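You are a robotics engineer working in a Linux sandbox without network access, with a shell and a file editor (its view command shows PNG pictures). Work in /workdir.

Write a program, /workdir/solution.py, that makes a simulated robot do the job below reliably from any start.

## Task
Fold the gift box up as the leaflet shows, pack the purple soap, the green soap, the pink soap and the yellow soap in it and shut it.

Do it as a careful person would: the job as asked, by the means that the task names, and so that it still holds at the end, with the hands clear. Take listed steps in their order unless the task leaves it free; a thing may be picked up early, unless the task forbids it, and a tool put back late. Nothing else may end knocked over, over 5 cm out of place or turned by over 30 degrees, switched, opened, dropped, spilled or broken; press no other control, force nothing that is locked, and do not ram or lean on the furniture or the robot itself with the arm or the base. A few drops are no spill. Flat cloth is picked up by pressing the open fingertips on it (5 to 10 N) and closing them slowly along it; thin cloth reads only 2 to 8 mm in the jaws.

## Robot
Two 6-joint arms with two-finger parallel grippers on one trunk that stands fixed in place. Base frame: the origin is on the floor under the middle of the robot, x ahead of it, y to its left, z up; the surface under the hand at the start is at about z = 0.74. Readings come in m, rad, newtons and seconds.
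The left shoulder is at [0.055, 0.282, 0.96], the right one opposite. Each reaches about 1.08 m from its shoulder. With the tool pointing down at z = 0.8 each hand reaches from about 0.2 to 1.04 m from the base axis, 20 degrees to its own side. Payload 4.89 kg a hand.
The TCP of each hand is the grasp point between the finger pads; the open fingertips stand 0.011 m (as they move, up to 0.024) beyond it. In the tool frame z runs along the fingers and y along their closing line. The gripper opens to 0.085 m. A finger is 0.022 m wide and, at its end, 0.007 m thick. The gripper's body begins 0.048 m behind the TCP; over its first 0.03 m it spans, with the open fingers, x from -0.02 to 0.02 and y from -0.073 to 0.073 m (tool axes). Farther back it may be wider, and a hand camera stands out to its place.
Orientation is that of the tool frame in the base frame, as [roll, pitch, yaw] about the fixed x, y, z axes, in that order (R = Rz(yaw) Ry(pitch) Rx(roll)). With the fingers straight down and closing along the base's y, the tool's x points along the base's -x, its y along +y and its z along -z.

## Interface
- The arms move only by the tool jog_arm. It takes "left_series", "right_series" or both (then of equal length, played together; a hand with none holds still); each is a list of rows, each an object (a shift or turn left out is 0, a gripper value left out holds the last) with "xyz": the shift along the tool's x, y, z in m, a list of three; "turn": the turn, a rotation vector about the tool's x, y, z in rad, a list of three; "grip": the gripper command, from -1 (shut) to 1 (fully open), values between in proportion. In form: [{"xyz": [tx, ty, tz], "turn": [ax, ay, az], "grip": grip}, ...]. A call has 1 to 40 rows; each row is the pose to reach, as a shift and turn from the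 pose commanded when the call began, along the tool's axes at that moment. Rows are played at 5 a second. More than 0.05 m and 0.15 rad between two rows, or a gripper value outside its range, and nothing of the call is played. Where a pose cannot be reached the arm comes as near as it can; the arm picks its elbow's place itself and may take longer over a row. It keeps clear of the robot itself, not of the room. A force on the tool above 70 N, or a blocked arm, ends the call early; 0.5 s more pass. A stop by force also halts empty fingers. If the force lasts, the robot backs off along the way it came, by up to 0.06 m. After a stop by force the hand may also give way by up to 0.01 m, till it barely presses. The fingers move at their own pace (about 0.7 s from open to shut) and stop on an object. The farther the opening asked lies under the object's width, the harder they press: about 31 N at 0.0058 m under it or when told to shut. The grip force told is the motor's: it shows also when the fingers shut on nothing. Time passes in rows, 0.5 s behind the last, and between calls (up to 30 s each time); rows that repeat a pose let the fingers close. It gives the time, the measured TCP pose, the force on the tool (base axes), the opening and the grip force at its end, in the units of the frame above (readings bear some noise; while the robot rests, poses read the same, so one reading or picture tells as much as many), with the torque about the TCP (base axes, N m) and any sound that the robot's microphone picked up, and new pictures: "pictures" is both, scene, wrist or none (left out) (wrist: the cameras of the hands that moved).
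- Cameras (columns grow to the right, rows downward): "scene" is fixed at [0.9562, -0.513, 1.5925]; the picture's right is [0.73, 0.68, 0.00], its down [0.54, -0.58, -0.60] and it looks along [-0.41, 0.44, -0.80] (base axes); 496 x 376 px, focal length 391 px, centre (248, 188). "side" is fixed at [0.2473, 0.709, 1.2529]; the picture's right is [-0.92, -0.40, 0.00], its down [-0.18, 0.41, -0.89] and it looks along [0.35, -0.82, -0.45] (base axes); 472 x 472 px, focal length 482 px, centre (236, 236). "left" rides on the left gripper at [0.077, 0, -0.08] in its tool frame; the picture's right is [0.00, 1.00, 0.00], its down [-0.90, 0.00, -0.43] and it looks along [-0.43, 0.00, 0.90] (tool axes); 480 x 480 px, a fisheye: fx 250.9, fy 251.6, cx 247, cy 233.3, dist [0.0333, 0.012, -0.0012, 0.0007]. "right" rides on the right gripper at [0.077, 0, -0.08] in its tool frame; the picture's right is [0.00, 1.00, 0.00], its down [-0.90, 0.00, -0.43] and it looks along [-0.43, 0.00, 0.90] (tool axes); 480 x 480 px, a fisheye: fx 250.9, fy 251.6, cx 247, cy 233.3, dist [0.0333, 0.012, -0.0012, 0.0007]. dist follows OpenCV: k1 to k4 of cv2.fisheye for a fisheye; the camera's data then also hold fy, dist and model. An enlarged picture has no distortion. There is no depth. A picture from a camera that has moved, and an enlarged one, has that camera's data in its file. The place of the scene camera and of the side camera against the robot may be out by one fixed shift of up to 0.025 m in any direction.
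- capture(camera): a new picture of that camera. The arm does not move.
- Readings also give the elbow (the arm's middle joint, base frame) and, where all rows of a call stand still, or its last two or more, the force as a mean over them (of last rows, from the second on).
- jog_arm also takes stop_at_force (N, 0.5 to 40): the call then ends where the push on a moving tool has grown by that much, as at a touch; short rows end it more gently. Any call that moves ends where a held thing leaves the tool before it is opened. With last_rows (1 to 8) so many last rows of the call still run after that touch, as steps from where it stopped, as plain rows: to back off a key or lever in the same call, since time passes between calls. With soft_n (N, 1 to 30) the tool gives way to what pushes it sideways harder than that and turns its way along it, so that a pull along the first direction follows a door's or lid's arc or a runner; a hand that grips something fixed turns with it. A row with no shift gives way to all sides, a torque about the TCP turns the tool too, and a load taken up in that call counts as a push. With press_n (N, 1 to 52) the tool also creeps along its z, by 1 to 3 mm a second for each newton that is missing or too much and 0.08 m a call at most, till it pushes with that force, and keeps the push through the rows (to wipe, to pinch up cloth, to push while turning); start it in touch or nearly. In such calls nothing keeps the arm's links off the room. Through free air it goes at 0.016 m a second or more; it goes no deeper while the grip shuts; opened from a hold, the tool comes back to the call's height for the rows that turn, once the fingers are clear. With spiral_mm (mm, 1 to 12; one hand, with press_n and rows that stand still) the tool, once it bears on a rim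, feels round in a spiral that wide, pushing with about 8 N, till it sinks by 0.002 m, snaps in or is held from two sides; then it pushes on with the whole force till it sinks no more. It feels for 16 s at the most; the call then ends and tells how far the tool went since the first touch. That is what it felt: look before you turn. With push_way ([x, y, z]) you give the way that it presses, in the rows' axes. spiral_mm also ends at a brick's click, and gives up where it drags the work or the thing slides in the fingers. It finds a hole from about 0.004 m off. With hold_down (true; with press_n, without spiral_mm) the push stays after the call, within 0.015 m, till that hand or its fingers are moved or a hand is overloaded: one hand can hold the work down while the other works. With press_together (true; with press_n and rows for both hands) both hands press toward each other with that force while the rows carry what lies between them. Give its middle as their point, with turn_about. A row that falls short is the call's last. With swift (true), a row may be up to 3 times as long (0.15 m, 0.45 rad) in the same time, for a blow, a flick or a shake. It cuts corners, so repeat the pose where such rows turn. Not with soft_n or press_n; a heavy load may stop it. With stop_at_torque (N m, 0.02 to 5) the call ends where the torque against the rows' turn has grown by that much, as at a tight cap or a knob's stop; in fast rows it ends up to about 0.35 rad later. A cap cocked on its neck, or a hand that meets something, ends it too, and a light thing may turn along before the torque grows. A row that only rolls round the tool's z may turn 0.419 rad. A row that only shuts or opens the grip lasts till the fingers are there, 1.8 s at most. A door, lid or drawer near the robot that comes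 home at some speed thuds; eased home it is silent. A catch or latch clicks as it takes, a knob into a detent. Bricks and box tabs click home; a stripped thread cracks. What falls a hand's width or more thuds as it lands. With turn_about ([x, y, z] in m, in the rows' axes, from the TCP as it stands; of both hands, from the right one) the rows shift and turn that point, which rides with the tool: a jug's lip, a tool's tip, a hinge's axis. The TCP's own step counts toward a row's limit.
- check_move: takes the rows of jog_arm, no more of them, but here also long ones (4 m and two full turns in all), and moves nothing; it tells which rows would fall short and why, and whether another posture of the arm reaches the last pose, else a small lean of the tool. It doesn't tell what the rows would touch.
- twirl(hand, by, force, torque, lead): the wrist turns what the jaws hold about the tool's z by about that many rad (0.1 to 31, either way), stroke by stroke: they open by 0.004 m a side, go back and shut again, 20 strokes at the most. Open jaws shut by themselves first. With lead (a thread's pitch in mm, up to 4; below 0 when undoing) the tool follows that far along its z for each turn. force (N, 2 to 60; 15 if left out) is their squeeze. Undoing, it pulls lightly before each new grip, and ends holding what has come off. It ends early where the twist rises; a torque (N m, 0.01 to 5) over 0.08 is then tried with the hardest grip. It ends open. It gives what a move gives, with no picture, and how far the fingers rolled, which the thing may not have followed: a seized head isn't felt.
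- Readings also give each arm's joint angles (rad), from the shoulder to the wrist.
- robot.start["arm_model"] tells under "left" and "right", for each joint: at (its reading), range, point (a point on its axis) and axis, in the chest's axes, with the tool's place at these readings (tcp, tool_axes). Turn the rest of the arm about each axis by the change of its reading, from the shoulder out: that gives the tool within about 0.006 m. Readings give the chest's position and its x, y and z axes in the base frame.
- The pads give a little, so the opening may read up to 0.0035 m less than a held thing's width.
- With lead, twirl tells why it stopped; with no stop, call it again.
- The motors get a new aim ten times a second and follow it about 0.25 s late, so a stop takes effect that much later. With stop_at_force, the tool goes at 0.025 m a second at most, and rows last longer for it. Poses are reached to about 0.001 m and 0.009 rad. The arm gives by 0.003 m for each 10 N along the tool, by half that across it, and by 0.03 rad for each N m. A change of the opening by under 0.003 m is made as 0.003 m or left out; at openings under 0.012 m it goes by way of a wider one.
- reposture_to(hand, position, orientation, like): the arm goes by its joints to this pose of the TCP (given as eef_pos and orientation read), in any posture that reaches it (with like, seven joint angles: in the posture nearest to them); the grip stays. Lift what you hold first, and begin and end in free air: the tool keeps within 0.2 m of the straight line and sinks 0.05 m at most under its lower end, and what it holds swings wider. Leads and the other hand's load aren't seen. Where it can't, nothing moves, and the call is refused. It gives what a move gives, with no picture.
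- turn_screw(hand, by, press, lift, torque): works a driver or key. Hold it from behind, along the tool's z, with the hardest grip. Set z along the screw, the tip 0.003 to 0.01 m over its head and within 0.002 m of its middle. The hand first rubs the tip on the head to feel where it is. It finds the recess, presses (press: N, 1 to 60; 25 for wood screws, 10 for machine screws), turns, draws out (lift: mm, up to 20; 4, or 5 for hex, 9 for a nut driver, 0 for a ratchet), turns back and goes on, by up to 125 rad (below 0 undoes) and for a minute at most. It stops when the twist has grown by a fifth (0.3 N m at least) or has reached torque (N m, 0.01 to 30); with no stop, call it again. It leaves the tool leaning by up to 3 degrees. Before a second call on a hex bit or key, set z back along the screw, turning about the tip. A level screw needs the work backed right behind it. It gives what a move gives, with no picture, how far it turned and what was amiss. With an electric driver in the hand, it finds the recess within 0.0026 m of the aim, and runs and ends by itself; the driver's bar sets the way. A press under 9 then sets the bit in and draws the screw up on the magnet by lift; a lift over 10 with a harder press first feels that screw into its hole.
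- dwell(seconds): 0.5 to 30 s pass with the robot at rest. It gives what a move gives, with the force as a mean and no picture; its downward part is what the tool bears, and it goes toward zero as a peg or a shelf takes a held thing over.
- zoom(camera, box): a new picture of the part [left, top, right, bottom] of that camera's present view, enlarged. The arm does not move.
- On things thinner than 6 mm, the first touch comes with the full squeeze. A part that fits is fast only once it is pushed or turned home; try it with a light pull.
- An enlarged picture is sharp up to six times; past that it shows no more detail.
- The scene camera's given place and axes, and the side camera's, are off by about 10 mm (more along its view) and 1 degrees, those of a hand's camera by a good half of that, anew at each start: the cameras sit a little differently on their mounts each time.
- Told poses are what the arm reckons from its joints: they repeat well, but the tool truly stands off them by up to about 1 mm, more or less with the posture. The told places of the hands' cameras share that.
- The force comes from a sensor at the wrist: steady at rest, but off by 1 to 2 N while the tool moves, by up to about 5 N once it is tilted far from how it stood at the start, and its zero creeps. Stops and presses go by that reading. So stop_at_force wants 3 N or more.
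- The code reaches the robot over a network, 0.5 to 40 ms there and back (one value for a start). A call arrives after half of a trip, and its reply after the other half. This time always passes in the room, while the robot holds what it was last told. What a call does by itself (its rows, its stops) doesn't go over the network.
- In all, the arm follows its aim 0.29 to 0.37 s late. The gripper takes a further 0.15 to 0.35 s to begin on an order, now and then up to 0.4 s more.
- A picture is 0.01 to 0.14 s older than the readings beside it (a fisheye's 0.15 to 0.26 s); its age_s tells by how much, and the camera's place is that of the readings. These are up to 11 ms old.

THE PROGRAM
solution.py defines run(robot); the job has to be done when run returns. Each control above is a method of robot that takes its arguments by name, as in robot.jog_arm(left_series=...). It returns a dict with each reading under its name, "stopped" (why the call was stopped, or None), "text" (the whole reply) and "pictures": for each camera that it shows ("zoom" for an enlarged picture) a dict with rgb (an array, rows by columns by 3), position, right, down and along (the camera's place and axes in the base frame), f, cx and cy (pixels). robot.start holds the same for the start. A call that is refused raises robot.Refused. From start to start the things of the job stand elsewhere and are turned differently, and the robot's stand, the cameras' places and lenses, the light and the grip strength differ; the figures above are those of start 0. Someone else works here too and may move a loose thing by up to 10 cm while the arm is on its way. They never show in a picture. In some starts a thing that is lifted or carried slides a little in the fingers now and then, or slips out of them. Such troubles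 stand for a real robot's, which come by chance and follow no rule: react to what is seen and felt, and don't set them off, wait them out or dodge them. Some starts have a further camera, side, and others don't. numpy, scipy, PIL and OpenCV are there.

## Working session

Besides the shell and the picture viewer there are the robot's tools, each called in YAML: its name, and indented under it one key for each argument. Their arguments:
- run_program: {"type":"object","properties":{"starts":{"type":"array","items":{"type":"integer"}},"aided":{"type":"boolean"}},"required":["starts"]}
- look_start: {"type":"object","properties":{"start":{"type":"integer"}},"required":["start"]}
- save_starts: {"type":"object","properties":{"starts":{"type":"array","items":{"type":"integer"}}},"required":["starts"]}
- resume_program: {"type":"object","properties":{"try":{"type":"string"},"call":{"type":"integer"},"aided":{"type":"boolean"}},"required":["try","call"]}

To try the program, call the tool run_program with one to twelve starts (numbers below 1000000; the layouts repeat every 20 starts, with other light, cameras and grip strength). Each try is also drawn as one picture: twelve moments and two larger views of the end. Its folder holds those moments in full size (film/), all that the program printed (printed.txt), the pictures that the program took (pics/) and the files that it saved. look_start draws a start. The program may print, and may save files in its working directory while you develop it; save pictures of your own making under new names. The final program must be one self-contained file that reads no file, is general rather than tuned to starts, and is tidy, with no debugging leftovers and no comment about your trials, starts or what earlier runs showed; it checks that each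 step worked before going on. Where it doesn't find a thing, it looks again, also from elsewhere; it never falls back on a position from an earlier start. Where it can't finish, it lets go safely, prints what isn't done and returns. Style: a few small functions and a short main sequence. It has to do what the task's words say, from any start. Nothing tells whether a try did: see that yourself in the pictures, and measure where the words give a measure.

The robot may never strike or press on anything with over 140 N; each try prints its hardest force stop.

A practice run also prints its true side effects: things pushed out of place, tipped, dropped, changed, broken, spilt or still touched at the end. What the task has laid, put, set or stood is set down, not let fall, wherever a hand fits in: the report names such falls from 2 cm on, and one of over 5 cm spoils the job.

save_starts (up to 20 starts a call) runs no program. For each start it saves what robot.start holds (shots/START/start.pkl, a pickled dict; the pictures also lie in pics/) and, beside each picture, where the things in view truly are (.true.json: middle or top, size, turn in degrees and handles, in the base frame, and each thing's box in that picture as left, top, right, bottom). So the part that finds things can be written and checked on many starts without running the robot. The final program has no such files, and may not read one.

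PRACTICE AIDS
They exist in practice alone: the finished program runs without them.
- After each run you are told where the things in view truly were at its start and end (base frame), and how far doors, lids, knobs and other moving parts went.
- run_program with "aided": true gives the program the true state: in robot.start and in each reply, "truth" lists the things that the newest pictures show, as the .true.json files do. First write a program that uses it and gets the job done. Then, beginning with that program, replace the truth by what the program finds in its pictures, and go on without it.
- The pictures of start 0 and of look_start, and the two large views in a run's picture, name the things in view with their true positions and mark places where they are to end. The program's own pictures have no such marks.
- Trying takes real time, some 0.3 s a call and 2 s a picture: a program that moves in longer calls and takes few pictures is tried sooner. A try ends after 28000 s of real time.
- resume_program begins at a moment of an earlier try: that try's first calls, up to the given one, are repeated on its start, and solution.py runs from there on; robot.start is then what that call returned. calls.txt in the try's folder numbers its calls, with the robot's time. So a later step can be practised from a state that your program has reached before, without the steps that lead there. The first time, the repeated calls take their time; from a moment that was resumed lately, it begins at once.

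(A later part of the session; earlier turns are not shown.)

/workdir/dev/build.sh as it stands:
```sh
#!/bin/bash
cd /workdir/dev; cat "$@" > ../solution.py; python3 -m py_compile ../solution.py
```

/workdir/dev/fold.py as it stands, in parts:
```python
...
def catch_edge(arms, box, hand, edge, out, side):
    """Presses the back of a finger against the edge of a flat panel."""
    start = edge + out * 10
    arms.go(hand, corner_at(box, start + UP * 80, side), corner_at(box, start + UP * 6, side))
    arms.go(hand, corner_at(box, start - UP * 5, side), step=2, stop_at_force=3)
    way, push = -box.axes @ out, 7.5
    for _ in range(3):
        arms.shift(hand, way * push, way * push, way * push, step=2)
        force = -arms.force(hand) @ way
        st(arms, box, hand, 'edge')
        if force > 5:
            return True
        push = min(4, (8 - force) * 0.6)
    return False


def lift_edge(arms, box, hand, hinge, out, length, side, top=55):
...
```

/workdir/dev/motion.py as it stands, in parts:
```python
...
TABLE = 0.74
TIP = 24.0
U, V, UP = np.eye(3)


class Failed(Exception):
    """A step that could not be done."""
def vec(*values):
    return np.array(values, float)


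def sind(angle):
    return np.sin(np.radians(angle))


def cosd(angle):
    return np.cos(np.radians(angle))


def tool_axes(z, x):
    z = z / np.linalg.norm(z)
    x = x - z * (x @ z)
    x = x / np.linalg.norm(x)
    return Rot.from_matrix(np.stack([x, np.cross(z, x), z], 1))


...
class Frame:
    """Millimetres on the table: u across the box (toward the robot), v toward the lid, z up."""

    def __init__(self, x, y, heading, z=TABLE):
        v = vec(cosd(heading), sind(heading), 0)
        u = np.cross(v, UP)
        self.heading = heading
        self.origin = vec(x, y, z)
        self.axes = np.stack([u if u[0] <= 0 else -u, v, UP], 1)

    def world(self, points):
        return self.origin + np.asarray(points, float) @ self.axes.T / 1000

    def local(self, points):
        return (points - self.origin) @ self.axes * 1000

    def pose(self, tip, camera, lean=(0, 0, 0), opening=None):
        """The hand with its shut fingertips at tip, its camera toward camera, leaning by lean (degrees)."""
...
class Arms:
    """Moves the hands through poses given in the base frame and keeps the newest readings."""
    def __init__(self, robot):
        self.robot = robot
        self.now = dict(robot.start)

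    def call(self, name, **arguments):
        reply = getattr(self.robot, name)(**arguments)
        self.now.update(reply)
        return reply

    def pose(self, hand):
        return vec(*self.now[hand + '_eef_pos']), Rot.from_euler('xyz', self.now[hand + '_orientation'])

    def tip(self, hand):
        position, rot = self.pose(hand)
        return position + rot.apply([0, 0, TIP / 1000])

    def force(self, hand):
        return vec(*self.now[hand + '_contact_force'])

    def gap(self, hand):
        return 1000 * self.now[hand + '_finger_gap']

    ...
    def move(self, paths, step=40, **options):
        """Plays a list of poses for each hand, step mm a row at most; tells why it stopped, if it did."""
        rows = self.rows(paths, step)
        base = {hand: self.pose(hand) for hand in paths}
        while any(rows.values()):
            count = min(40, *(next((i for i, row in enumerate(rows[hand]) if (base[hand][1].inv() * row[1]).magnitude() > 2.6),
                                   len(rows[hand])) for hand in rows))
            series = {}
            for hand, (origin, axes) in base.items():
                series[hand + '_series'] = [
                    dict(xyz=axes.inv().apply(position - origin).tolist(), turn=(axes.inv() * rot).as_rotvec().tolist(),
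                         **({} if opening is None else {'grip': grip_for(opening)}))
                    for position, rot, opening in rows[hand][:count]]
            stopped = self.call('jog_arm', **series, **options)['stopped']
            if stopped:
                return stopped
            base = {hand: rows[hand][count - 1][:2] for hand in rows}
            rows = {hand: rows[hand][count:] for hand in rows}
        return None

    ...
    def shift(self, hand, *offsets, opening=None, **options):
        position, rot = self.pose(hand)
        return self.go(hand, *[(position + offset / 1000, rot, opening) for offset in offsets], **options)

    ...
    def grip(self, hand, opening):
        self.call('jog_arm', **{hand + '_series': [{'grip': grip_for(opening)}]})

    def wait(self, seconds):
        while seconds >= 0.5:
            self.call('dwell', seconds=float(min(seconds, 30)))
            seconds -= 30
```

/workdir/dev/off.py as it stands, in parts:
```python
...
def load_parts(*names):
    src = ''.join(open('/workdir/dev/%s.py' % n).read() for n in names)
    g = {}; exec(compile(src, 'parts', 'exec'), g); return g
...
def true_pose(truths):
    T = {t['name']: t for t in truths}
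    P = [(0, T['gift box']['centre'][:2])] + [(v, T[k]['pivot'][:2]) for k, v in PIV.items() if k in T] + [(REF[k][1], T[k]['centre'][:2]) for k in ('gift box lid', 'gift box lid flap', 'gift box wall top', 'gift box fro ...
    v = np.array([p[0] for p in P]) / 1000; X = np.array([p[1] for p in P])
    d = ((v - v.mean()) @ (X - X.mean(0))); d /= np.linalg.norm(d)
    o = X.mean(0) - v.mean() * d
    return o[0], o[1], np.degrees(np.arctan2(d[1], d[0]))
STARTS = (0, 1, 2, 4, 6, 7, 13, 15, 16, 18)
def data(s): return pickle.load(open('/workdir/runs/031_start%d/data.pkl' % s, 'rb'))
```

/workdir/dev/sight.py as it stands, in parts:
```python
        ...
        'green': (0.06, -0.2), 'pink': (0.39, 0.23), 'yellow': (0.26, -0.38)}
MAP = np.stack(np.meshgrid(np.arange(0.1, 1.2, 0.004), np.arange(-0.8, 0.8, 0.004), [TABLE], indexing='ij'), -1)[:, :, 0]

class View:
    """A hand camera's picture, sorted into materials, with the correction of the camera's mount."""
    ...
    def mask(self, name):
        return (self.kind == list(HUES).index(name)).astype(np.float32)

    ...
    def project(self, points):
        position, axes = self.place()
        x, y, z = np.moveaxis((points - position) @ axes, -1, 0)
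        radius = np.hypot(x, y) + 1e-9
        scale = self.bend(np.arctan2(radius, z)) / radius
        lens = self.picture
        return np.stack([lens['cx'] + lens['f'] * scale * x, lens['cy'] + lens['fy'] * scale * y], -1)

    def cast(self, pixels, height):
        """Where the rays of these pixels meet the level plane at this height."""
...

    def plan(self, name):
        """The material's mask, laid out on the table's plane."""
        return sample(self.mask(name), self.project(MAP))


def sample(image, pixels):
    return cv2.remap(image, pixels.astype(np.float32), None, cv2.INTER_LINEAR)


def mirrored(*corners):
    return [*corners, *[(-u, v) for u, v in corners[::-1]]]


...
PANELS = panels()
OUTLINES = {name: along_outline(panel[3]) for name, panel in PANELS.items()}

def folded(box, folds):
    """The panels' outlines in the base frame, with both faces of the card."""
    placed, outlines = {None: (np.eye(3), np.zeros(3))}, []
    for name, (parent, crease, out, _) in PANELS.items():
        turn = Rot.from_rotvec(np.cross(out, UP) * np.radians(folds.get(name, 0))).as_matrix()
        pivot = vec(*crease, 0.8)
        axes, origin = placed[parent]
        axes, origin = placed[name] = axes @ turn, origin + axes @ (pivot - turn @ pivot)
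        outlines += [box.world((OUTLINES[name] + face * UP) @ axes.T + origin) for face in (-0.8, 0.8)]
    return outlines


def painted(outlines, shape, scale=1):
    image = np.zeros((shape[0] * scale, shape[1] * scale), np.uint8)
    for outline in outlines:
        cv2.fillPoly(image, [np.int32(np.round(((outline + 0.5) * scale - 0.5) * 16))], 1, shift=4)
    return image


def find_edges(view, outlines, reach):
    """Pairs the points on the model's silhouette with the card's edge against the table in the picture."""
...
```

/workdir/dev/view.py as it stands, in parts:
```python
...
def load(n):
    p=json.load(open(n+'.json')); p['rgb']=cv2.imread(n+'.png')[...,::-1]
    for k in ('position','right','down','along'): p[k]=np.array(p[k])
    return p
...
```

View /workdir/dev/t.png

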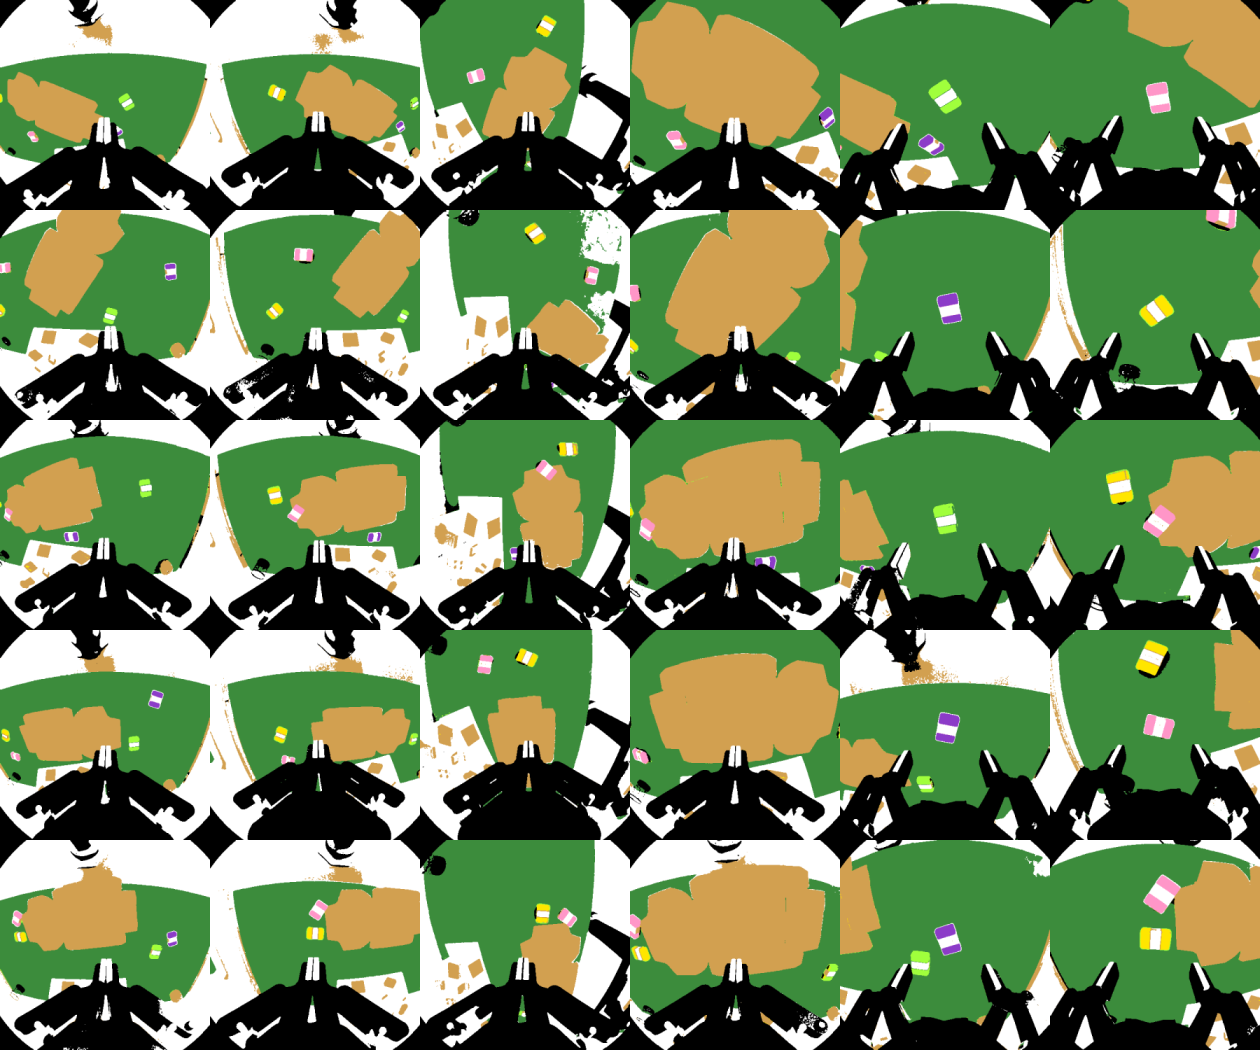

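```bash
cd /workdir && cat >> dev/sight.py <<'E'


def search(views, box, folds):
    """The place on the whole table that suits the silhouette best, to a few millimetres."""
    evidence = np.clip(sum(view.plan('card') - view.plan('table') for view in views), -1, 1)
    shadow = [views[0].cast(views[0].project(line), TABLE) - box.origin for line in folded(box, folds)]
    places = []
    for turn in range(-180, 180, 3):
        spin = Rot.from_rotvec(UP * np.radians(turn))
        shape = painted([spin.apply(line)[:, 1::-1] / 0.004 + 100 for line in shadow], (201, 201))
        score = cv2.filter2D(evidence, -1, 2.0 * shape - cv2.dilate(shape, np.ones((13, 13))), borderType=cv2.BORDER_CONSTANT)
        places.append((score.max(), *MAP.reshape(-1, 3)[score.argmax(), :2], (box.heading + turn + 180) % 360 - 180))
    return Frame(*max(places)[1:])


def fit(views, box, folds, free=(), mounts=()):
    """Refines the box's pose, the free folds and the given camera mounts on the card's edges."""
    start = np.hstack([box.origin[:2] * 1000, box.heading, [folds.get(name, 0) for name in free], *mounts])
    spread = np.hstack([[50] * 3, [30] * len(free), *[[5, 5, 5, 0.6, 0.6, 0.6]] * len(mounts)])

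    def state(values):
        for i, mount in enumerate(mounts):
            mount[:] = values[3 + len(free) + 6 * i:][:6]
        return Frame(*values[:2] / 1000, values[2]), {**folds, **dict(zip(free, values[3:]))}

    def misses(values):
        points = np.vstack(folded(*state(values)))
        return np.hstack([((view.project(points[found]) - pixels) * normals).sum(1)
                          for view, (found, normals, pixels) in zip(views, edges)] + [(values - start) / spread])

    values = start
    for reach in (14, 7, 4, 3):
        edges = [find_edges(view, folded(*state(values)), reach) for view in views]
        values = least_squares(misses, values, loss='cauchy', f_scale=reach / 5, x_scale=spread, ftol=1e-4).x
    STAT['res'] = misses(values)[:-len(values)]; STAT['edges'] = edges
    return state(values)
STAT = {}
E
cat > dev/t2.py <<'E'
from off import *
globals().update(load_parts('motion', 'sight'))
np.set_printoptions(suppress=True, precision=2, linewidth=200)
out = {}
for s in STARTS:
    d = data(s); tables = {}; mounts = {'left': np.zeros(6), 'right': np.zeros(6)}; views = []
    T = true_pose([t for e in d for t in e['truth']])
    for e in d:
        v = View(e['pic'], mounts[e['hand']], tables.get(e['hand'])); tables.setdefault(e['hand'], v.table); views.append(v)
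    err = lambda b: vec(1000 * (b.origin[0] - T[0]), 1000 * (b.origin[1] - T[1]), (b.heading - T[2] + 180) % 360 - 180)
    t0 = time.time()
    box = search(views[:6], Frame(0.5, 0.2, 90), {}); t1 = time.time(); e0 = err(box)
    box, _ = fit(views[:6], box, {}, (), list(mounts.values()))
    print(s, 'coarse', e0, 'fit', err(box), 'n', len(STAT['res']), 'mad %.2f mean %.2f' % (np.median(np.abs(STAT['res'])), np.median(STAT['res'])), 't %.1f %.1f' % (t1 - t0, time.time() - t1), *mounts.values())
    print('      close:', *[err(fit([v], box, {})[0]) for v, e in zip(views, d) if e['tag'] == 'close'])
    box, _ = fit([v for v, e in zip(views, d) if e['tag'] != 'soap'], box, {}, (), list(mounts.values()))
    print('      all', err(box), 'mad %.2f mean %.2f' % (np.median(np.abs(STAT['res'])), np.median(STAT['res'])), *mounts.values())
    out[s] = (box.origin, box.heading, mounts)
pickle.dump(out, open('calib.pkl', 'wb'))
E
cd dev && python3 t2.py
```

```text
0 coarse [-0.97  2.67 -1.09] fit [0.2  0.84 0.12] n 2345 mad 0.25 mean -0.08 t 0.6 0.5 [ 1.84  6.63  3.02  0.02  0.3  -0.2 ] [-5.4  -3.5   6.02 -0.23 -0.06 -0.43]
      close: [1.56 1.34 0.02] [-0.27  0.9   0.04] [4.05 6.34 0.02] [-1.38  2.48  0.57]
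      all [0.34 1.66 0.09] mad 0.45 mean -0.24 [ 2.11  5.34  2.15 -0.09  0.33 -0.24] [-6.8  -5.03  3.3  -0.34  0.02 -0.31]
1 coarse [ 3.58 -2.52 -0.28] fit [ 2.81 -1.55  0.36] n 2158 mad 0.25 mean -0.03 t 0.6 0.5 [-3.22 -5.23 10.51  0.36  0.79 -0.37] [ 3.25 -1.05 -2.48  0.13 -0.41 -0.19]
      close: [-0.24 -2.01  0.48] [ 0.6   1.94 -0.02] [3.8  5.47 0.09] [-1.67  3.76  0.46]
      all [1.77 0.02 0.09] mad 0.51 mean -0.11 [-1.15 -3.64 10.71  0.54  0.49  0.01] [ 0.09 -3.18 -5.56 -0.08 -0.29  0.04]
2 coarse [ 0.89 -1.79  0.85] fit [-0.42 -0.14 -0.16] n 2400 mad 0.27 mean -0.12 t 0.6 0.6 [-3.63 -2.74  4.89  0.18  0.42  0.13] [ 5.74  6.26  5.47  0.01 -0.41 -0.24]
      close: [ 0.82 -1.49 -0.24] [-0.6  -0.03 -0.5 ] [2.34 3.84 0.01] [-1.99  3.08  0.06]
      all [-0.14 -0.07 -0.13] mad 0.38 mean -0.17 [-4.   -3.39  4.06  0.09  0.52  0.05] [ 4.03  2.24  3.25 -0.34 -0.41 -0.05]
4 coarse [0.72 1.77 0.79] fit [-1.57  2.13 -0.21] n 2098 mad 0.38 mean -0.14 t 0.6 0.5 [-0.89  2.31 -5.14 -0.78 -0.54  0.54] [ 0.6  -1.13 13.17  0.67  0.64  0.44]
      close: [-1.62 -0.21 -0.37] [-0.01  3.12 -0.04] [1.38 6.76 0.39] [-2.09  2.55  0.54]
      all [ 0.39  0.83 -0.13] mad 0.53 mean -0.27 [ 0.99  7.62 -3.4  -0.13 -0.71  0.33] [ 0.54 -1.73  8.89  0.42  0.15  0.91]
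6 coarse [-1.01 -4.66 -0.92] fit [ 0.8   0.78 -0.21] n 2329 mad 0.27 mean -0.07 t 0.6 0.6 [-0.98  7.03 15.09 -0.41  0.56  0.26] [  7.78  -2.69 -16.58  -0.1   -0.15   0.47]
      close: [ 1.23 -2.92 -0.24] [-4.14  1.84 -0.46] [ 0.44  3.32 -0.37] [-3.2   0.39 -0.1 ]
      all [ 0.42  1.7  -0.52] mad 0.44 mean -0.19 [ 5.39  4.52 16.08 -0.57  0.13  0.2 ] [  2.95   1.   -16.88   0.39   0.26   0.95]
7 coarse [ 4.58 -0.5  -1.94] fit [0.4  2.32 0.21] n 2238 mad 0.27 mean -0.10 t 0.6 0.5 [ 2.8  -0.23  8.71 -0.38  0.76  0.54] [ 1.98  5.64  3.41  0.19  0.08 -1.06]
      close: [ 2.77 -0.9   0.02] [ 1.06  0.81 -0.03] [5.71 5.81 0.09] [-2.5   3.4   0.46]
      all [1.17 1.48 0.13] mad 0.59 mean -0.36 [ 3.45 -1.65  6.42 -0.54  0.83  0.42] [ 1.48  6.4  -0.23  0.29 -0.03 -0.93]
13 coarse [ 2.11 -0.21 -0.14] fit [ 4.38 -0.75 -0.04] n 1858 mad 0.38 mean -0.19 t 0.6 0.5 [-2.53  1.33  1.81 -0.12  0.19 -0.39] [ 5.25 -1.86 -3.08 -0.07 -0.23 -0.08]
      close: [ 2.23 -1.94  0.2 ] [ 1.6  -0.35 -0.08] [ 1.17  5.34 -0.37] [-0.21 -0.59 -0.  ]
      all [ 3.08 -0.25 -0.25] mad 0.56 mean -0.26 [ 0.44  2.23  1.48 -0.01 -0.09 -0.3 ] [-0.72 -1.02 -2.41  0.21  0.23  0.26]
15 coarse [ 1.15 -0.72 -0.71] fit [1.12 0.77 0.05] n 2293 mad 0.25 mean -0.09 t 0.6 0.5 [ 7.1   0.49 -3.74 -0.04  0.18 -0.53] [ 0.18 -5.21  0.69 -0.53  0.03 -0.24]
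      close: [ 2.41  0.05 -0.01] [ 0.51 -2.7  -0.  ] [ 1.17  2.28 -0.02] [-0.32  2.04 -0.01]
      all [0.34 0.66 0.05] mad 0.33 mean -0.14 [ 5.9  -2.04 -6.25 -0.38  0.39 -0.4 ] [-1.27 -5.32 -1.21 -0.54  0.11 -0.26]
16 coarse [-4.88 -1.39 -0.87] fit [-1.15 -1.42  0.13] n 2320 mad 0.27 mean -0.07 t 0.6 0.5 [ 3.77  0.2  -3.63 -0.11 -0.37  0.  ] [  0.     6.49 -10.4   -0.08   0.32   0.33]
      close: [ 0.07 -3.95  0.3 ] [-2.98 -3.18  0.21] [ 1.11 -0.47  0.29] [-0.97  0.08  0.15]
      all [-1.11 -1.84  0.19] mad 0.38 mean -0.16 [ 3.57  0.64 -6.14 -0.14 -0.28  0.15] [  0.33   4.49 -12.75  -0.28   0.2    0.3 ]
18 coarse [ 0.58 -1.33 -0.65] fit [ 0.66 -1.87 -0.02] n 1790 mad 0.33 mean -0.15 t 0.6 0.5 [ 2.85 -2.84 -0.05  0.13 -0.67  0.  ] [ 6.36 -2.99  2.47 -0.52  0.07 -0.34]
      close: [-0.49  0.27  0.11] [-3.2  -0.37  0.31] [-0.03  1.78 -0.11] [-1.78 -0.71 -0.06]
      all [ 0.1  -0.28 -0.09] mad 0.39 mean -0.17 [ 1.92 -0.74 -2.12  0.38 -0.5   0.23] [ 3.57 -1.16  1.88 -0.21  0.3  -0.28]
```

```bash
cd /workdir
grep -n "hold_down(arms" runs/013_start14/solution.py runs/019_start14/solution.py | head; cat runs/019_start14/log.txt | head -30
python3 - <<'E'
s=open('/workdir/dev/sight.py').read()
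i=s.index('def folded(box, folds):')
head=s[:i]
head=head.replace('''    def plan(self, name):
        """The material's mask, laid out on the table's plane."""
        return sample(self.mask(name), self.project(MAP))''','''    def plan(self, name, height=0):
        """The material's mask, laid out on the map."""
        return sample(self.mask(name), self.project(MAP + UP * height))''')
rest=s[i:]
painted=rest[rest.index('def painted'):rest.index('def search')]
open('/workdir/dev/sight.py','w').write(head+painted+'''class Box(Frame):
    """What is known of the box: its pose and the angles of its creases."""

    def __init__(self, x, y, heading):
        super().__init__(x, y, heading)
        self.folds = dict.fromkeys(PANELS, 0.0)

    @property
    def front(self):
        return 'left' if self.heading < 0 else 'right'

    @property
    def back(self):
        return 'right' if self.heading < 0 else 'left'

    def outlines(self):
        """The panels' outlines in the base frame, for both faces of the card."""
        placed, outlines = {None: (np.eye(3), np.zeros(3))}, []
        for name, (parent, crease, out, _) in PANELS.items():
            turn = Rot.from_rotvec(np.cross(out, UP) * np.radians(self.folds[name])).as_matrix()
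            pivot = vec(*crease, 0.8)
            axes, origin = placed[parent]
            axes, origin = placed[name] = axes @ turn, origin + axes @ (pivot - turn @ pivot)
            outlines += [self.world((OUTLINES[name] + face * UP) @ axes.T + origin) for face in (-0.8, 0.8)]
        return outlines

    def search(self, views):
        """Takes the place on the whole table that suits the silhouette best."""
        evidence = np.clip(sum(view.plan('card') - view.plan('table') for view in views), -1, 1)
        shadow = [views[0].cast(views[0].project(line), TABLE) - self.origin for line in self.outlines()]
        places = []
        for turn in range(-180, 180, 3):
            spin = Rot.from_rotvec(UP * np.radians(turn))
            shape = painted([spin.apply(line)[:, 1::-1] / CELL + 100 for line in shadow], (201, 201))
            template = 2.0 * shape - cv2.dilate(shape, np.ones((13, 13)))
            score = cv2.filter2D(evidence, -1, template, borderType=cv2.BORDER_CONSTANT)
            places.append((score.max(), *peak(score)[:2], (self.heading + turn + 180) % 360 - 180))
        self.put(*max(places)[1:])

    def misfit(self, views):
        """Pixels of table seen within the silhouette, and of card seen outside it."""
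        counts = np.zeros(2)
        for view in views:
            shape = painted([view.project(line) for line in self.outlines()], view.kind.shape)
            counts += (shape * view.mask('table')).sum(), ((1 - shape) * view.mask('card')).sum()
        return counts

    def scan(self, views, name):
        """Takes the angle of one crease that suits the silhouette best."""
        def cost(angle):
            self.folds[name] = angle
            return self.misfit(views).sum()
        self.folds[name] = min(range(0, 125, 5), key=cost)

    def fit(self, views, free=(), mounts=()):
        """Refines the pose, the free creases and the given camera mounts on the card's edges."""
        start = np.hstack([self.origin[:2] * 1000, self.heading, [self.folds[name] for name in free], *mounts])
        spread = np.hstack([[20] * 3, [10] * len(free), *[[5, 5, 10, 0.6, 0.6, 0.6]] * len(mounts)])

        def outlines(values):
            self.put(*values[:2] / 1000, values[2])
            self.folds.update(zip(free, values[3:]))
            for mount, correction in zip(mounts, values[3 + len(free):].reshape(-1, 6)):
                mount[:] = correction
            return self.outlines()

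        def misses(values):
            points = np.vstack(outlines(values))
            return np.hstack([((view.project(points[found]) - pixels) * normals).sum(1)
                              for view, (found, normals, pixels) in zip(views, edges)] + [(values - start) / spread])

        values = start
        for reach in (14, 7, 4, 3):
            edges = [find_edges(view, outlines(values), reach) for view in views]
            values = least_squares(misses, values, loss='cauchy', f_scale=reach / 5, x_scale=spread, ftol=1e-4).x
        return misses(values)[:-len(values)]


def peak(score):
    return MAP.reshape(-1, 3)[score.argmax()]


def spot_soap(views, colour):
    """Roughly where this soap lies, or None."""
    votes = sum(cv2.GaussianBlur(view.plan(colour, 0.018), (0, 0), 7) for view in views)
    return peak(votes) if votes.max() > 0.08 else None


def fit_soap(view, colour):
    """The soap's middle on the table, the way its length points and its width, or None if it isn't seen whole."""
    spot = spot_soap([view], colour)
    if spot is None:
        return None
    pixels = np.argwhere(cv2.morphologyEx(view.mask(colour), cv2.MORPH_OPEN, np.ones((3, 3))))[:, ::-1]
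    points = view.cast(pixels, TABLE + 0.02) - spot
    ways = np.array([(cosd(angle), sind(angle), 0) for angle in range(0, 360, 15)]).T * 1000
    seen = (points[np.linalg.norm(points, axis=1) < 0.06] @ ways).max(0, initial=0)

    def misses(values, width, height):
        soap = Frame(*spot[:2] + values[:2] / 1000, values[2])
        top, foot = (((view.cast(view.project(soap.world([(u, v, z) for u in (-width / 2, width / 2) for v in (-30, 30)])),
                                 TABLE + 0.02) - spot) @ ways).max(0) for z in (height, 0))
        return seen - np.clip(seen, top, np.maximum(top, foot))

    best, width = min(((least_squares(misses, vec(0, 0, angle), args=size), size[0])
                       for size in ((41, 20), (19, 42)) for angle in (0, 60, 120)), key=lambda found: found[0].cost)
    STAT['soap'] = np.sqrt(np.mean(best.fun ** 2))
    if np.abs(best.fun).max() > 6:
        return None
    return spot + vec(*best.x[:2], 0) / 1000, vec(cosd(best.x[2]), sind(best.x[2]), 0), width + 1
STAT = {}
''')
s=open('/workdir/dev/sight.py').read()
s=s.replace("MAP = np.stack(np.meshgrid(np.arange(0.1, 1.2, 0.004), np.arange(-0.8, 0.8, 0.004), [TABLE], indexing='ij'), -1)[:, :, 0]","CELL = 0.004\nMAP = np.stack(np.meshgrid(np.arange(0.1, 1.1, CELL), np.arange(-0.75, 0.75, CELL), [TABLE], indexing='ij'), -1)[:, :, 0]")
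open('/workdir/dev/sight.py','w').write(s)
m=open('/workdir/dev/motion.py').read()
m=m.replace('''    def __init__(self, x, y, heading, z=TABLE):
        v =''','''    def __init__(self, x, y, heading):
        self.put(x, y, heading)

    def put(self, x, y, heading):
        v =''').replace("vec(x, y, z)\n        self.axes","vec(x, y, TABLE)\n        self.axes")
open('/workdir/dev/motion.py','w').write(m)
E
cat > dev/t3.py <<'E'
from off import *
globals().update(load_parts('motion', 'sight'))
np.set_printoptions(suppress=True, precision=1, linewidth=200)
cal = pickle.load(open('calib.pkl', 'rb'))
for s in STARTS:
    d = data(s); tables = {}; mounts = cal[s][2]; views = []
    for e in d:
        v = View(e['pic'], mounts[e['hand']], tables.get(e['hand'])); tables.setdefault(e['hand'], v.table); views.append(v)
    soaps = {tuple(t['centre'][:2]): t for e in d for t in e['truth'] if t['name'] == 'soap'}
    line = '%2d' % s
    for c in ('purple', 'green', 'pink', 'yellow'):
        p = spot_soap(views[:6], c)
        k = min(soaps, key=lambda k: np.hypot(*(p[:2] - k)))
        i = min((i for i, e in enumerate(d) if e['tag'] == 'soap'), key=lambda i: np.hypot(*(d[i]['pos'][:2] - k)))
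        f = fit_soap(views[i], c)
        line += ' | %s %s' % (c[:2], (p[:2] - k) * 1000)
        line += ' NONE' if f is None else ' %s %.0f w%d r%.1f' % ((f[0][:2] - k) * 1000, (np.degrees(np.arctan2(f[1][1], f[1][0])) - soaps[k]['yaw'] + 90) % 180 - 90, f[2], STAT['soap'])
    print(line)
E
cd dev; time python3 t3.py
```

```text
runs/013_start14/solution.py:181:def hold_down(arms, box, hand, u, v, side, lean=30):
runs/013_start14/solution.py:250:    hold_down(arms, box, front, 0, -15, -V); st(arms, box, front, 'hold')
runs/013_start14/solution.py:264:    hold_down(arms, box, back, 0, 15, V); st(arms, box, back, 'hold')
runs/019_start14/solution.py:201:def hold_down(arms, box, hand, u, v, side, lean=30):
runs/019_start14/solution.py:300:    hold_down(arms, box, back, 0, 15, V); st(arms, box, back, 'hold')
   v00 begin  | [0.63, -0.003, 0.741] -175.0 t0
#4  14.4 edge r tip [-143.    14.8    4.3] F [-8.3 -0.8  1.5] gap 0.0
#5  17.9 arc r tip [-119.4   14.7   47.7] F [-3.7 -0.1  2.5] gap 0.0
   v01 lifted LS=24 | [0.63, -0.003, 0.741] -175.0 t0
#8  23.6 over r tip [-64.5  14.5  29.5] F [-3.   0.3  2.8] gap 0.0
   v02 over LBE=-1 LFE=-1 LS=138 | [0.63, -0.003, 0.741] -175.0 t0
#13 145.8 held r tip [-64.2  14.3  29.2] F [-3.   0.1  2.7] gap 0.0
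   v03 side LBE=-1 LFE=-1 LS=83 | [0.631, -0.003, 0.741] -175.0 t0
#18 155.0 edge r tip [142.5  14.6   4. ] F [ 5.7 -1.1  4.1] gap 0.0
#19 158.4 arc r tip [119.5  15.1  46. ] F [ 3.7 -1.2  3. ] gap 0.0
   v04 lifted LBE=-1 LFE=-1 LS=83 RS=23 | [0.631, -0.003, 0.741] -175.0 t0
#22 164.1 over r tip [64.6 14.2 29.3] F [ 2.6 -1.1  2.8] gap 0.0
   v05 over LBE=-1 LFE=-1 LS=83 RS=137 | [0.631, -0.003, 0.741] -175.0 t0
#25 205.2 held r tip [64.4 14.4 29.5] F [0.5 0.1 2.8] gap 0.0
   v06 side LBE=-1 LFE=-1 LS=83 RS=82 | [0.632, -0.003, 0.741] -175.0 t0
#29 214.7 ear r tip [-60.3  52.9  22. ] F [-0.6 18.6  3.4] gap 0.0
   v07 ear BW=-3 FW=1 LBE=14 LFE=-1 LS=106 RS=81 WT=1 | [0.603, 0.031, 0.742] -179.0 t1
   v08 ear done FW=1 LBE=7 LFE=-1 LS=83 RS=81 WT=1 | [0.601, 0.029, 0.741] 179.0 t0
#35 228.3 ear r tip [58.8 46.1 20.3] F [-0.4  0.1 -0.4] gap 0.0
   v09 ear FW=1 LBE=7 LFE=-1 LS=83 RS=81 WT=1 | [0.601, 0.029, 0.741] 179.0 t0
   v10 ear done FW=1 LBE=7 LFE=-1 LS=83 RS=81 WT=1 | [0.601, 0.029, 0.741] 179.0 t0
   v11 swap FW=1 LBE=7 LFE=-1 LS=83 RS=81? WT=1 | [0.601, 0.029, 0.741] 179.0 t0
#46 245.9 hold r tip [ 0.8 14.8  7. ] F [ 5.2  0.6 25.1] gap 0.0
#48 251.7 ear l tip [-58.  -46.7  19.2] F [ 0.  -0.7  0.1] gap 0.0
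   v12 ear LBE=7 LFE=160 LS=74 RS=81 WT=1 | [0.597, 0.025, 0.741] -176.0 t0
   v13 ear done LBE=7 LFE=92 LS=73 RS=81 WT=1 | [0.597, 0.026, 0.741] -176.0 t0
#54 264.4 ear l tip [ 58.9 -46.3  19.4] F [-0.2 -0.3 -0.4] gap 0.0
   v14 ear LBE=7 LFE=92 LS=73 RFE=139 RS=81 WT=1 | [0.597, 0.026, 0.741] -176.0 t0
   v15 ear done LBE=7 LFE=92 LS=73 RFE=79 RS=80 WT=1 | [0.597, 0.026, 0.741] -176.0 t0
   v16 ears LBE=7 LFE=92 LS=73 RFE=79 RS=80 WT=1 | [0.597, 0.026, 0.741] -176.0 t0
 0 | pu [-1. -6.] [-0.1  0.4] 1 w42 r0.6 | gr [ -1. -17.] [-1.1  0.8] -1 w42 r0.6 | pi [ 3. 27.] [-1.1  1.1] 1 w42 r0.8 | ye [ 4. 21.] [-4.5 -3.2] -0 w42 r0.6
 1 | pu [ 1. -5.] [0.  0.6] -1 w42 r0.7 | gr [ 4. -5.] [-1.1  0.9] -1 w42 r0.5 | pi [ 7. 10.] [-2.6 -2.8] 0 w42 r0.5 | ye [0. 1.] [2.4 0.7] -1 w42 r0.6
 2 | pu [ -9. -21.] [-3.1 -0.2] 0 w42 r0.8 | gr [-13.  -2.] [-2.2 -2.4] 1 w42 r0.3 | pi [-13.  10.] [-2.8 -1.9] 0 w42 r0.9 | ye [-7. 12.] [-2.3 -2.1] -1 w42 r0.7
 4 | pu [-17.  -5.] [0.4 1.1] -2 w42 r0.6 | gr [ -4. -13.] [-0.6  3. ] -3 w42 r1.0 | pi [-7. 18.] [ 1.  -4.7] -1 w42 r1.0 | ye [-9.  0.] [ 0.  -2.1] 3 w42 r1.0
 6 | pu [-4. -3.] [-2.7  2.3] -2 w42 r0.8 | gr [  6. -17.] [-1.7  3.3] -2 w42 r0.5 | pi [ 1. 20.] [-1.1 -2.1] 1 w42 r0.7 | ye [19.  3.] [-3. -2.] 0 w42 r0.7
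 7 | pu [-9. -4.] [-2.3  2.4] -1 w42 r0.7 | gr [-3. -9.] [-1.3  1.8] 2 w42 r0.4 | pi [-15.   3.] [1.  2.7] -1 w42 r0.7 | ye [ 8. 23.] [-1.9 -1.1] 1 w42 r1.0
13 | pu [12. -6.] [0.3 5. ] -1 w42 r0.8 | gr [ 3. -1.] [0.6 3. ] 4 w42 r1.0 | pi [ 3. 11.] [-3.4 -4.3] -1 w42 r0.8 | ye [-7. 18.] [-0.2 -3.3] -1 w42 r0.9
15 | pu [-2. -8.] [-1.8 -0.8] 1 w42 r0.8 | gr [10. -3.] [-0.5  0.4] -2 w42 r0.6 | pi [-6.  9.] [0.4 2.4] 0 w42 r0.4 | ye [11.  7.] [-2.  -0.8] -1 w42 r0.8
16 | pu [-2. -8.] [-4.  -0.7] 1 w42 r0.7 | gr [-10.  -9.] [-1.4 -1.7] 0 w42 r0.4 | pi [-9.  8.] [-3.   1.3] -2 w42 r0.6 | ye [-14.  12.] [-2.8 -0. ] 2 w42 r0.6
18 | pu [-10. -12.] [-3.   0.8] -4 w42 r1.0 | gr [ 5. -7.] [-0.7 -0.7] 1 w42 r0.3 | pi [0. 3.] [-2.5 -1.6] -0 w42 r0.6 | ye [-2. 11.] [-3.  -0.9] -0 w42 r0.4
real	0m14.572s
user	0m14.082s
sys	0m0.568s
```

```bash
cd /workdir && python3 - <<'E'
m=open('dev/motion.py').read()
m=m.replace('''        self.now = dict(robot.start)
''','''        self.now = dict(robot.start)
        self.mounts = {hand: np.zeros(6) for hand in HANDS}
        self.table_hues = {}
        self.clicks = 0
''').replace('''        self.now.update(reply)
        return reply
''','''        self.now.update(reply)
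        self.clicks += sum(line.count('click') for line in reply['text'].splitlines() if line.startswith('heard'))
        return reply

    def look(self, *hands):
        """New views from these hands, once they have come to rest."""
        self.wait(0.5)
        views = [View(self.call('capture', camera=hand)['pictures'][hand], self.mounts[hand], self.table_hues.get(hand))
                 for hand in hands]
        for hand, view in zip(hands, views):
            self.table_hues.setdefault(hand, view.table)
        return views
''').replace('''            if stopped:
                return stopped
''','''            if stopped and 'stop_at_force' in options:
                return True
            if stopped:
                raise Failed(stopped)
''').replace('''        return None

    def go''','''        return False

    def go''').replace('tells why it stopped, if it did.','tells whether a touch ended it.').replace("U, V, UP = np.eye(3)","U, V, UP = np.eye(3)\nHANDS = {'left': 1, 'right': -1}")
open('dev/motion.py','w').write(m)
s=open('dev/sight.py').read()
s=s.replace("(points[np.linalg.norm(points, axis=1) < 0.06]","(points[np.linalg.norm(points, axis=1) < 0.065]")
open('dev/sight.py','w').write(s)
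E
grep -rh "heard" runs/025_start14/*.txt | head -3
cat > dev/job.py <<'E'


# Finding things

SOAPS = 'purple', 'green', 'pink', 'yellow'
HOMEWARD = vec(-1, 0, 0)


def hover(place, camera, height, opening=None):
    """The hand upright with its grasp point so many millimetres over a place on the table."""
    return vec(*place[:2], TABLE + height / 1000), tool_axes(-UP, camera), opening


def rise(arms, hand, height):
    missing = height - 1000 * (arms.tip(hand)[2] - TABLE)
    if missing > 1:
        arms.shift(hand, UP * missing)


def survey(arms):
    """Views of the whole table from high up, with the cameras turned three ways."""
    views = []
    for hand in HANDS:
        rise(arms, hand, 300)
    for stops in ([(0.72, (0, 1, 0), 320)], [(0.58, (-1, 0, 0), 340)], [(0.62, (0, -1, 0), 280)]):
        for x, camera, height in stops:
            arms.move({hand: [hover((x, 0.22 * s), vec(*camera) * (1, s, 1), height, 0)] for hand, s in HANDS.items()})
        views += arms.look(*HANDS)
    arms.move({hand: [hover((0.58, 0.3 * s), HOMEWARD, 300)] for hand, s in HANDS.items()})
    return views


def locate(box, views, free=(), mounts=()):
    """Brings the box's pose and the free creases up to date; tells whether the views bear them out."""
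    for name in free:
        box.scan(views, name)
    misses = box.fit(views, free, mounts)
    STAT['fit'] = len(misses), np.median(np.abs(misses)) if len(misses) else 9, box.misfit(views)[0]
    return len(misses) > 80 and np.median(np.abs(misses)) < 0.8 and box.misfit(views)[0] < 1500 * len(views)


def inspect(arms, box, hand, *free, reach=130, height=120):
    """Looks at the box from this hand's end; where it isn't as expected, from higher up, and then all over the table."""
    side = V if hand == box.back else -V
    rise(arms, hand, height - 20)
    for lift in (0, 110):
        arms.go(hand, box.pose(side * reach + UP * (height + lift), side, side * 20, 0))
        views = arms.look(hand)
        if locate(box, views, free):
            return
    box.search(views)
    if not locate(box, views, free):
        raise Failed('the box is not seen in the shape it should have')


def find_things(arms):
    """The blank, the soaps' places and a map of the bare table. The blank's outline also trues up the cameras."""
    for _ in range(2):
        views = survey(arms)
        box = Box(0.6, 0, -90)
        box.search(views[2:4])
        soaps = {colour: spot_soap(views, colour) for colour in SOAPS}
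        if locate(box, views, mounts=list(arms.mounts.values())) and all(place is not None for place in soaps.values()):
            return box, soaps, sum(view.plan('table') for view in views) > 0.5
    raise Failed('the blank and the four soaps are not all in sight')


def work_place(box, bare):
    """Where the blank is folded: along the table's near edge, lid to the side it already points to."""
    edge = np.median(MAP[bare[:, 50:-50].argmax(0), 0, 0])
    side = np.sign(box.heading)
    return Frame(edge + 0.178, -0.03 * side, 90 * side)


# Soaps

def travel(arms, lane, hand, place, camera, height, opening=None):
    """Takes the hand to a place; long ways lead along the lane over the work place, clear of the leaflet."""
    rise(arms, hand, height - TIP)
    here = arms.pose(hand)[0]
    via = [(min(lane, here[0]), here[1]), (min(lane, place[0]), place[1])] if abs(place[1] - here[1]) > 0.12 else []
    arms.go(hand, *[hover(point, camera, height, opening) for point in via + [place]])


def pick(arms, lane, hand, colour, place, height):
    """Grips the soap across its width; tells how wide that is, or None if it wasn't got."""
    way = HOMEWARD
    travel(arms, lane, hand, place, way, height, 62)
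    for _ in range(5):
        arms.go(hand, hover(place, way, 95, 62))
        soap = fit_soap(*arms.look(hand), colour)
        if soap is None:
            return None
        centred = np.linalg.norm(soap[0] - place) < 0.01 and abs(soap[1] @ way) > 0.97
        place, way, width = soap[0], soap[1] * np.sign(soap[1] @ (way + HOMEWARD)), soap[2]
        if centred:
            arms.go(hand, hover(place, way, 55, width + 16))
            if not arms.go(hand, hover(place, way, 28.5), stop_at_force=6):
                arms.grip(hand, 0)
                if abs(arms.gap(hand) - width) < 5:
                    return width
            arms.grip(hand, 62)
    return None


def find_again(arms, hand, colour):
    rise(arms, hand, 240)
    place = spot_soap(arms.look(hand), colour)
    if place is None:
        place = spot_soap(survey(arms), colour)
    if place is None:
        raise Failed(f'the {colour} soap is not in sight')
    return place


def move_soap(arms, lane, hand, colour, place, goal, height):
    """Carries a soap to the place and way that goal() tells; returns where it is seen to lie afterwards."""
    width = pick(arms, lane, hand, colour, place, max(height, 95))
    if width:
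        try:
            travel(arms, lane, hand, *goal(), height)
            arms.go(hand, hover(*goal(), 70))
            arms.go(hand, hover(*goal(), 24), stop_at_force=4)
            arms.grip(hand, width + 7)
        except Failed:
            if arms.gap(hand) > width - 5:
                raise
        rise(arms, hand, 90)
        soap = fit_soap(*arms.look(hand), colour)
        if soap:
            return soap[0]
    return find_again(arms, hand, colour)


def steps_between(box, home, count=12):
    return [Frame(*(box.origin + (home.origin - box.origin) * k)[:2], box.heading + (home.heading - box.heading) * k)
            for k in np.linspace(0, 1, count)]


def clear_work_place(arms, box, home, soaps, bare):
    """Sets aside the soaps that lie where the blank or the fingers will pass."""
    def cell(point):
        return tuple(np.round((point[:2] - MAP[0, 0, :2]) / CELL).astype(int))
    corners = [(u, v, 0) for u, v in mirrored((162, -212), (162, 360))]
    passed = painted([(frame.world(corners) - MAP[0, 0])[:, 1::-1] / CELL for frame in steps_between(box, home)], bare.shape)
    apart = cv2.distanceTransform(1 - passed, cv2.DIST_L2, 5) * CELL
    room = cv2.distanceTransform(cv2.morphologyEx(np.uint8(bare), cv2.MORPH_CLOSE, np.ones((3, 3))), cv2.DIST_L2, 5) * CELL
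    for colour in SOAPS:
        for attempt in range(6):
            if apart[cell(soaps[colour])] > 0.04:
                break
            free = (apart > 0.06) & (room > 0.06) & (MAP[..., 0] < home.origin[0] + 0.12) & (np.abs(MAP[..., 1]) < 0.6)
            for other in set(SOAPS) - {colour}:
                free &= np.linalg.norm(MAP - soaps[other], axis=2) > 0.1
            if attempt == 5 or not free.any():
                raise Failed(f'the {colour} soap cannot be set aside')
            spot = peak(np.where(free, -np.linalg.norm(MAP - soaps[colour], axis=2), -9))
            hand = 'left' if spot[1] > 0 else 'right'
            soaps[colour] = move_soap(arms, home.origin[0], hand, colour, soaps[colour], lambda: (spot, HOMEWARD), 70)


def square_up(arms, box, home):
    """Slides the blank to the work place under two fingertips."""
    sides = {box.front: -V, box.back: V}
    for _ in range(4):
        arms.move({hand: [home.pose(V * 70 + side * 190 + UP * 200, side, side * 10, 0)] for hand, side in sides.items()})
        views = arms.look(*sides)
        box.search(views)
        if not locate(box, views):
            continue
        if np.linalg.norm(box.origin - home.origin) < 0.015 and abs(box.heading - home.heading) < 3:
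            return
        borne = [v for v in range(-100, 261, 10) if -70 < home.local(box.world(V * v))[0] + 70 < 215 or abs(v - 60) < 100]
        def poses(frame, z):
            return {hand: home.pose(home.local(frame.world(vec(0, v, z))), side, side * 15, 0)
                    for (hand, side), v in zip(sides.items(), (borne[0], borne[-1]))}
        arms.move({hand: [poses(box, z)[hand] for z in (100, 14)] for hand in sides})
        for hand in sides:
            arms.go(hand, poses(box, -4)[hand], stop_at_force=5)
        depth = {hand: arms.pose(hand)[0] - poses(box, 0)[hand][0] for hand in sides}
        arms.move({hand: [(pose[0] + depth[hand], *pose[1:]) for pose in (poses(frame, 0)[hand] for frame in steps_between(box, home))]
                   for hand in sides}, step=10, press_n=8, push_way=[0, 0, 1])
        st(arms, home, box.front, 'dragged'); st(arms, home, box.back, 'dragged')
        arms.move({hand: [poses(home, 60)[hand]] for hand in sides})
    raise Failed('the blank does not slide to the work place')
E
cat > dev/debug.py <<'E'


import json, pickle
LOG = open('log.txt', 'w', buffering=1)
np.set_printoptions(suppress=True, linewidth=200, precision=1)
TRUTH, SOAPT = {}, []
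STATE = {'n': 0, 'calls': 0, 't': 0}
def log(*a): print('#%d %.0f' % (STATE['calls'], STATE['t']), *a, file=LOG)
_call = Arms.call
def call(self, name, **a):
    rd = _call(self, name, **a); STATE['calls'] += 1; STATE['t'] = self.now['t']
    for t in rd.get('truth', []) or []:
        TRUTH[t['name']] = dict(t, t=STATE['t'])
    if rd.get('truth'): SOAPT[:] = [t for t in rd['truth'] if t['name'] == 'soap']
    for l in rd['text'].split('\n'):
        if any(w in l for w in ('heard', 'short', 'crack')): log('      !! %s' % l[:200])
    if rd['stopped'] and 'as much as was asked' not in rd['stopped']: log('      !! %s' % rd['stopped'][:160])
    for h in HANDS:
        if np.linalg.norm(self.force(h)) > 36: log('      !! force', h, self.force(h))
    return rd
Arms.call = call
def angles():
    ab = lambda k: ''.join(w[0] for w in k[9:].split()).upper() if k not in ('gift box lid flap', 'gift box lid') else k[9:].split()[-1]
    return ' '.join('%s=%g%s' % (ab(k), round(v['now']), '' if v['t'] > STATE['t'] - 2.5 else '?') for k, v in sorted(TRUTH.items()) if 'now' in v and abs(v['now']) > 1.5)
def st(arms, box, h, tag=''):
    log(' ', tag, h[0], 'tip', box.local(arms.tip(h)), 'F', arms.force(h) @ box.axes, 'gap %.1f' % arms.gap(h))
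def pose_error(box):
    if 'gift box' not in TRUTH: return ''
    b = TRUTH['gift box']; c = vec(*b['centre']); heading = b['yaw'] + 90
    far = [TRUTH[k]['pivot'] for k in ('gift box lid flap',) if k in TRUTH and TRUTH[k]['t'] == b['t']]
    if far and np.hypot(*(far[0] - c)[:2]) > 0.2: heading = np.degrees(np.arctan2(*(far[0] - c)[1::-1]))
    return 'err %s %.1f%s' % (-box.local(c)[:2], (box.heading - heading + 180) % 360 - 180, ' tilt %s' % b['tilt'] if b['tilt'] else '')
_locate = locate
def locate(box, views, free=(), mounts=()):
    before = dict(box.folds), (*box.origin[:2], box.heading)
    ok = _locate(box, views, free, mounts)
    n = STATE['n']; STATE['n'] += 1
    log('v%02d' % n, 'ok' if ok else 'BAD', 'n%d m%.2f x%d' % STAT['fit'], '(%.0f %.0f %.1f)' % (*box.origin[:2] * 1000, box.heading), pose_error(box),
        ' '.join('%s=%.0f' % (str(k).replace("'", '').replace(' ', ''), box.folds[k]) for k in free), '|', angles(), *mounts)
    pickle.dump(dict(pics=[v.picture for v in views], mounts=[v.mount.copy() for v in views], tables=[v.table for v in views], before=before, free=free,
                     after=(dict(box.folds), (*box.origin[:2], box.heading)), truth=dict(TRUTH)), open('v%02d.pkl' % n, 'wb'))
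    return ok
_fit_soap = fit_soap
def fit_soap(view, colour):
    soap = _fit_soap(view, colour)
    n = STATE['n']; STATE['n'] += 1
    pickle.dump(dict(pics=[view.picture], mounts=[view.mount.copy()], tables=[view.table], colour=colour, truth=list(SOAPT)), open('v%02d.pkl' % n, 'wb'))
    if soap is None:
        log('v%02d' % n, colour, 'NONE r%.1f' % STAT.get('soap', 0)); return soap
    t = min(SOAPT, key=lambda t: np.hypot(*(soap[0][:2] - t['centre'][:2]))) if SOAPT else None
    log('v%02d' % n, colour, '(%.0f %.0f) w%d r%.1f' % (*soap[0][:2] * 1000, soap[2], STAT['soap']),
        '' if t is None else 'err %s %.0f z%.0f tilt %d' % ((soap[0][:2] - t['centre'][:2]) * 1000, (np.degrees(np.arctan2(soap[1][1], soap[1][0])) - t['yaw'] + 90) % 180 - 90, t['centre'][2] * 1000 - 740, t['tilt']))
    return soap
def shot(arms, tag, *cams):
    for c in cams:
        cv2.imwrite('s%03d_%s.png' % (STATE['calls'], c), arms.call('capture', camera=c)['pictures'][c]['rgb'][..., ::-1])
    log('shot', tag, angles())
E
cat > dev/m1.py <<'E'


def run(robot):
    arms = Arms(robot)
    try:
        box, soaps, bare = find_things(arms)
        home = work_place(box, bare)
        log('home', home.origin * 1000, home.heading, {k: v[:2] * 1000 for k, v in soaps.items()})
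        clear_work_place(arms, box, home, soaps, bare)
        square_up(arms, box, home)
        for hand in HANDS:
            inspect(arms, box, hand)
            arms.go(hand, box.pose((V if hand == box.back else -V) * 250 + UP * 150, U))
            locate(box, arms.look(hand))
    except Failed as error:
        log('FAILED', error)
E
dev/build.sh motion.py sight.py job.py debug.py m1.py
```

```text
      !! #2 heard: click, click
```

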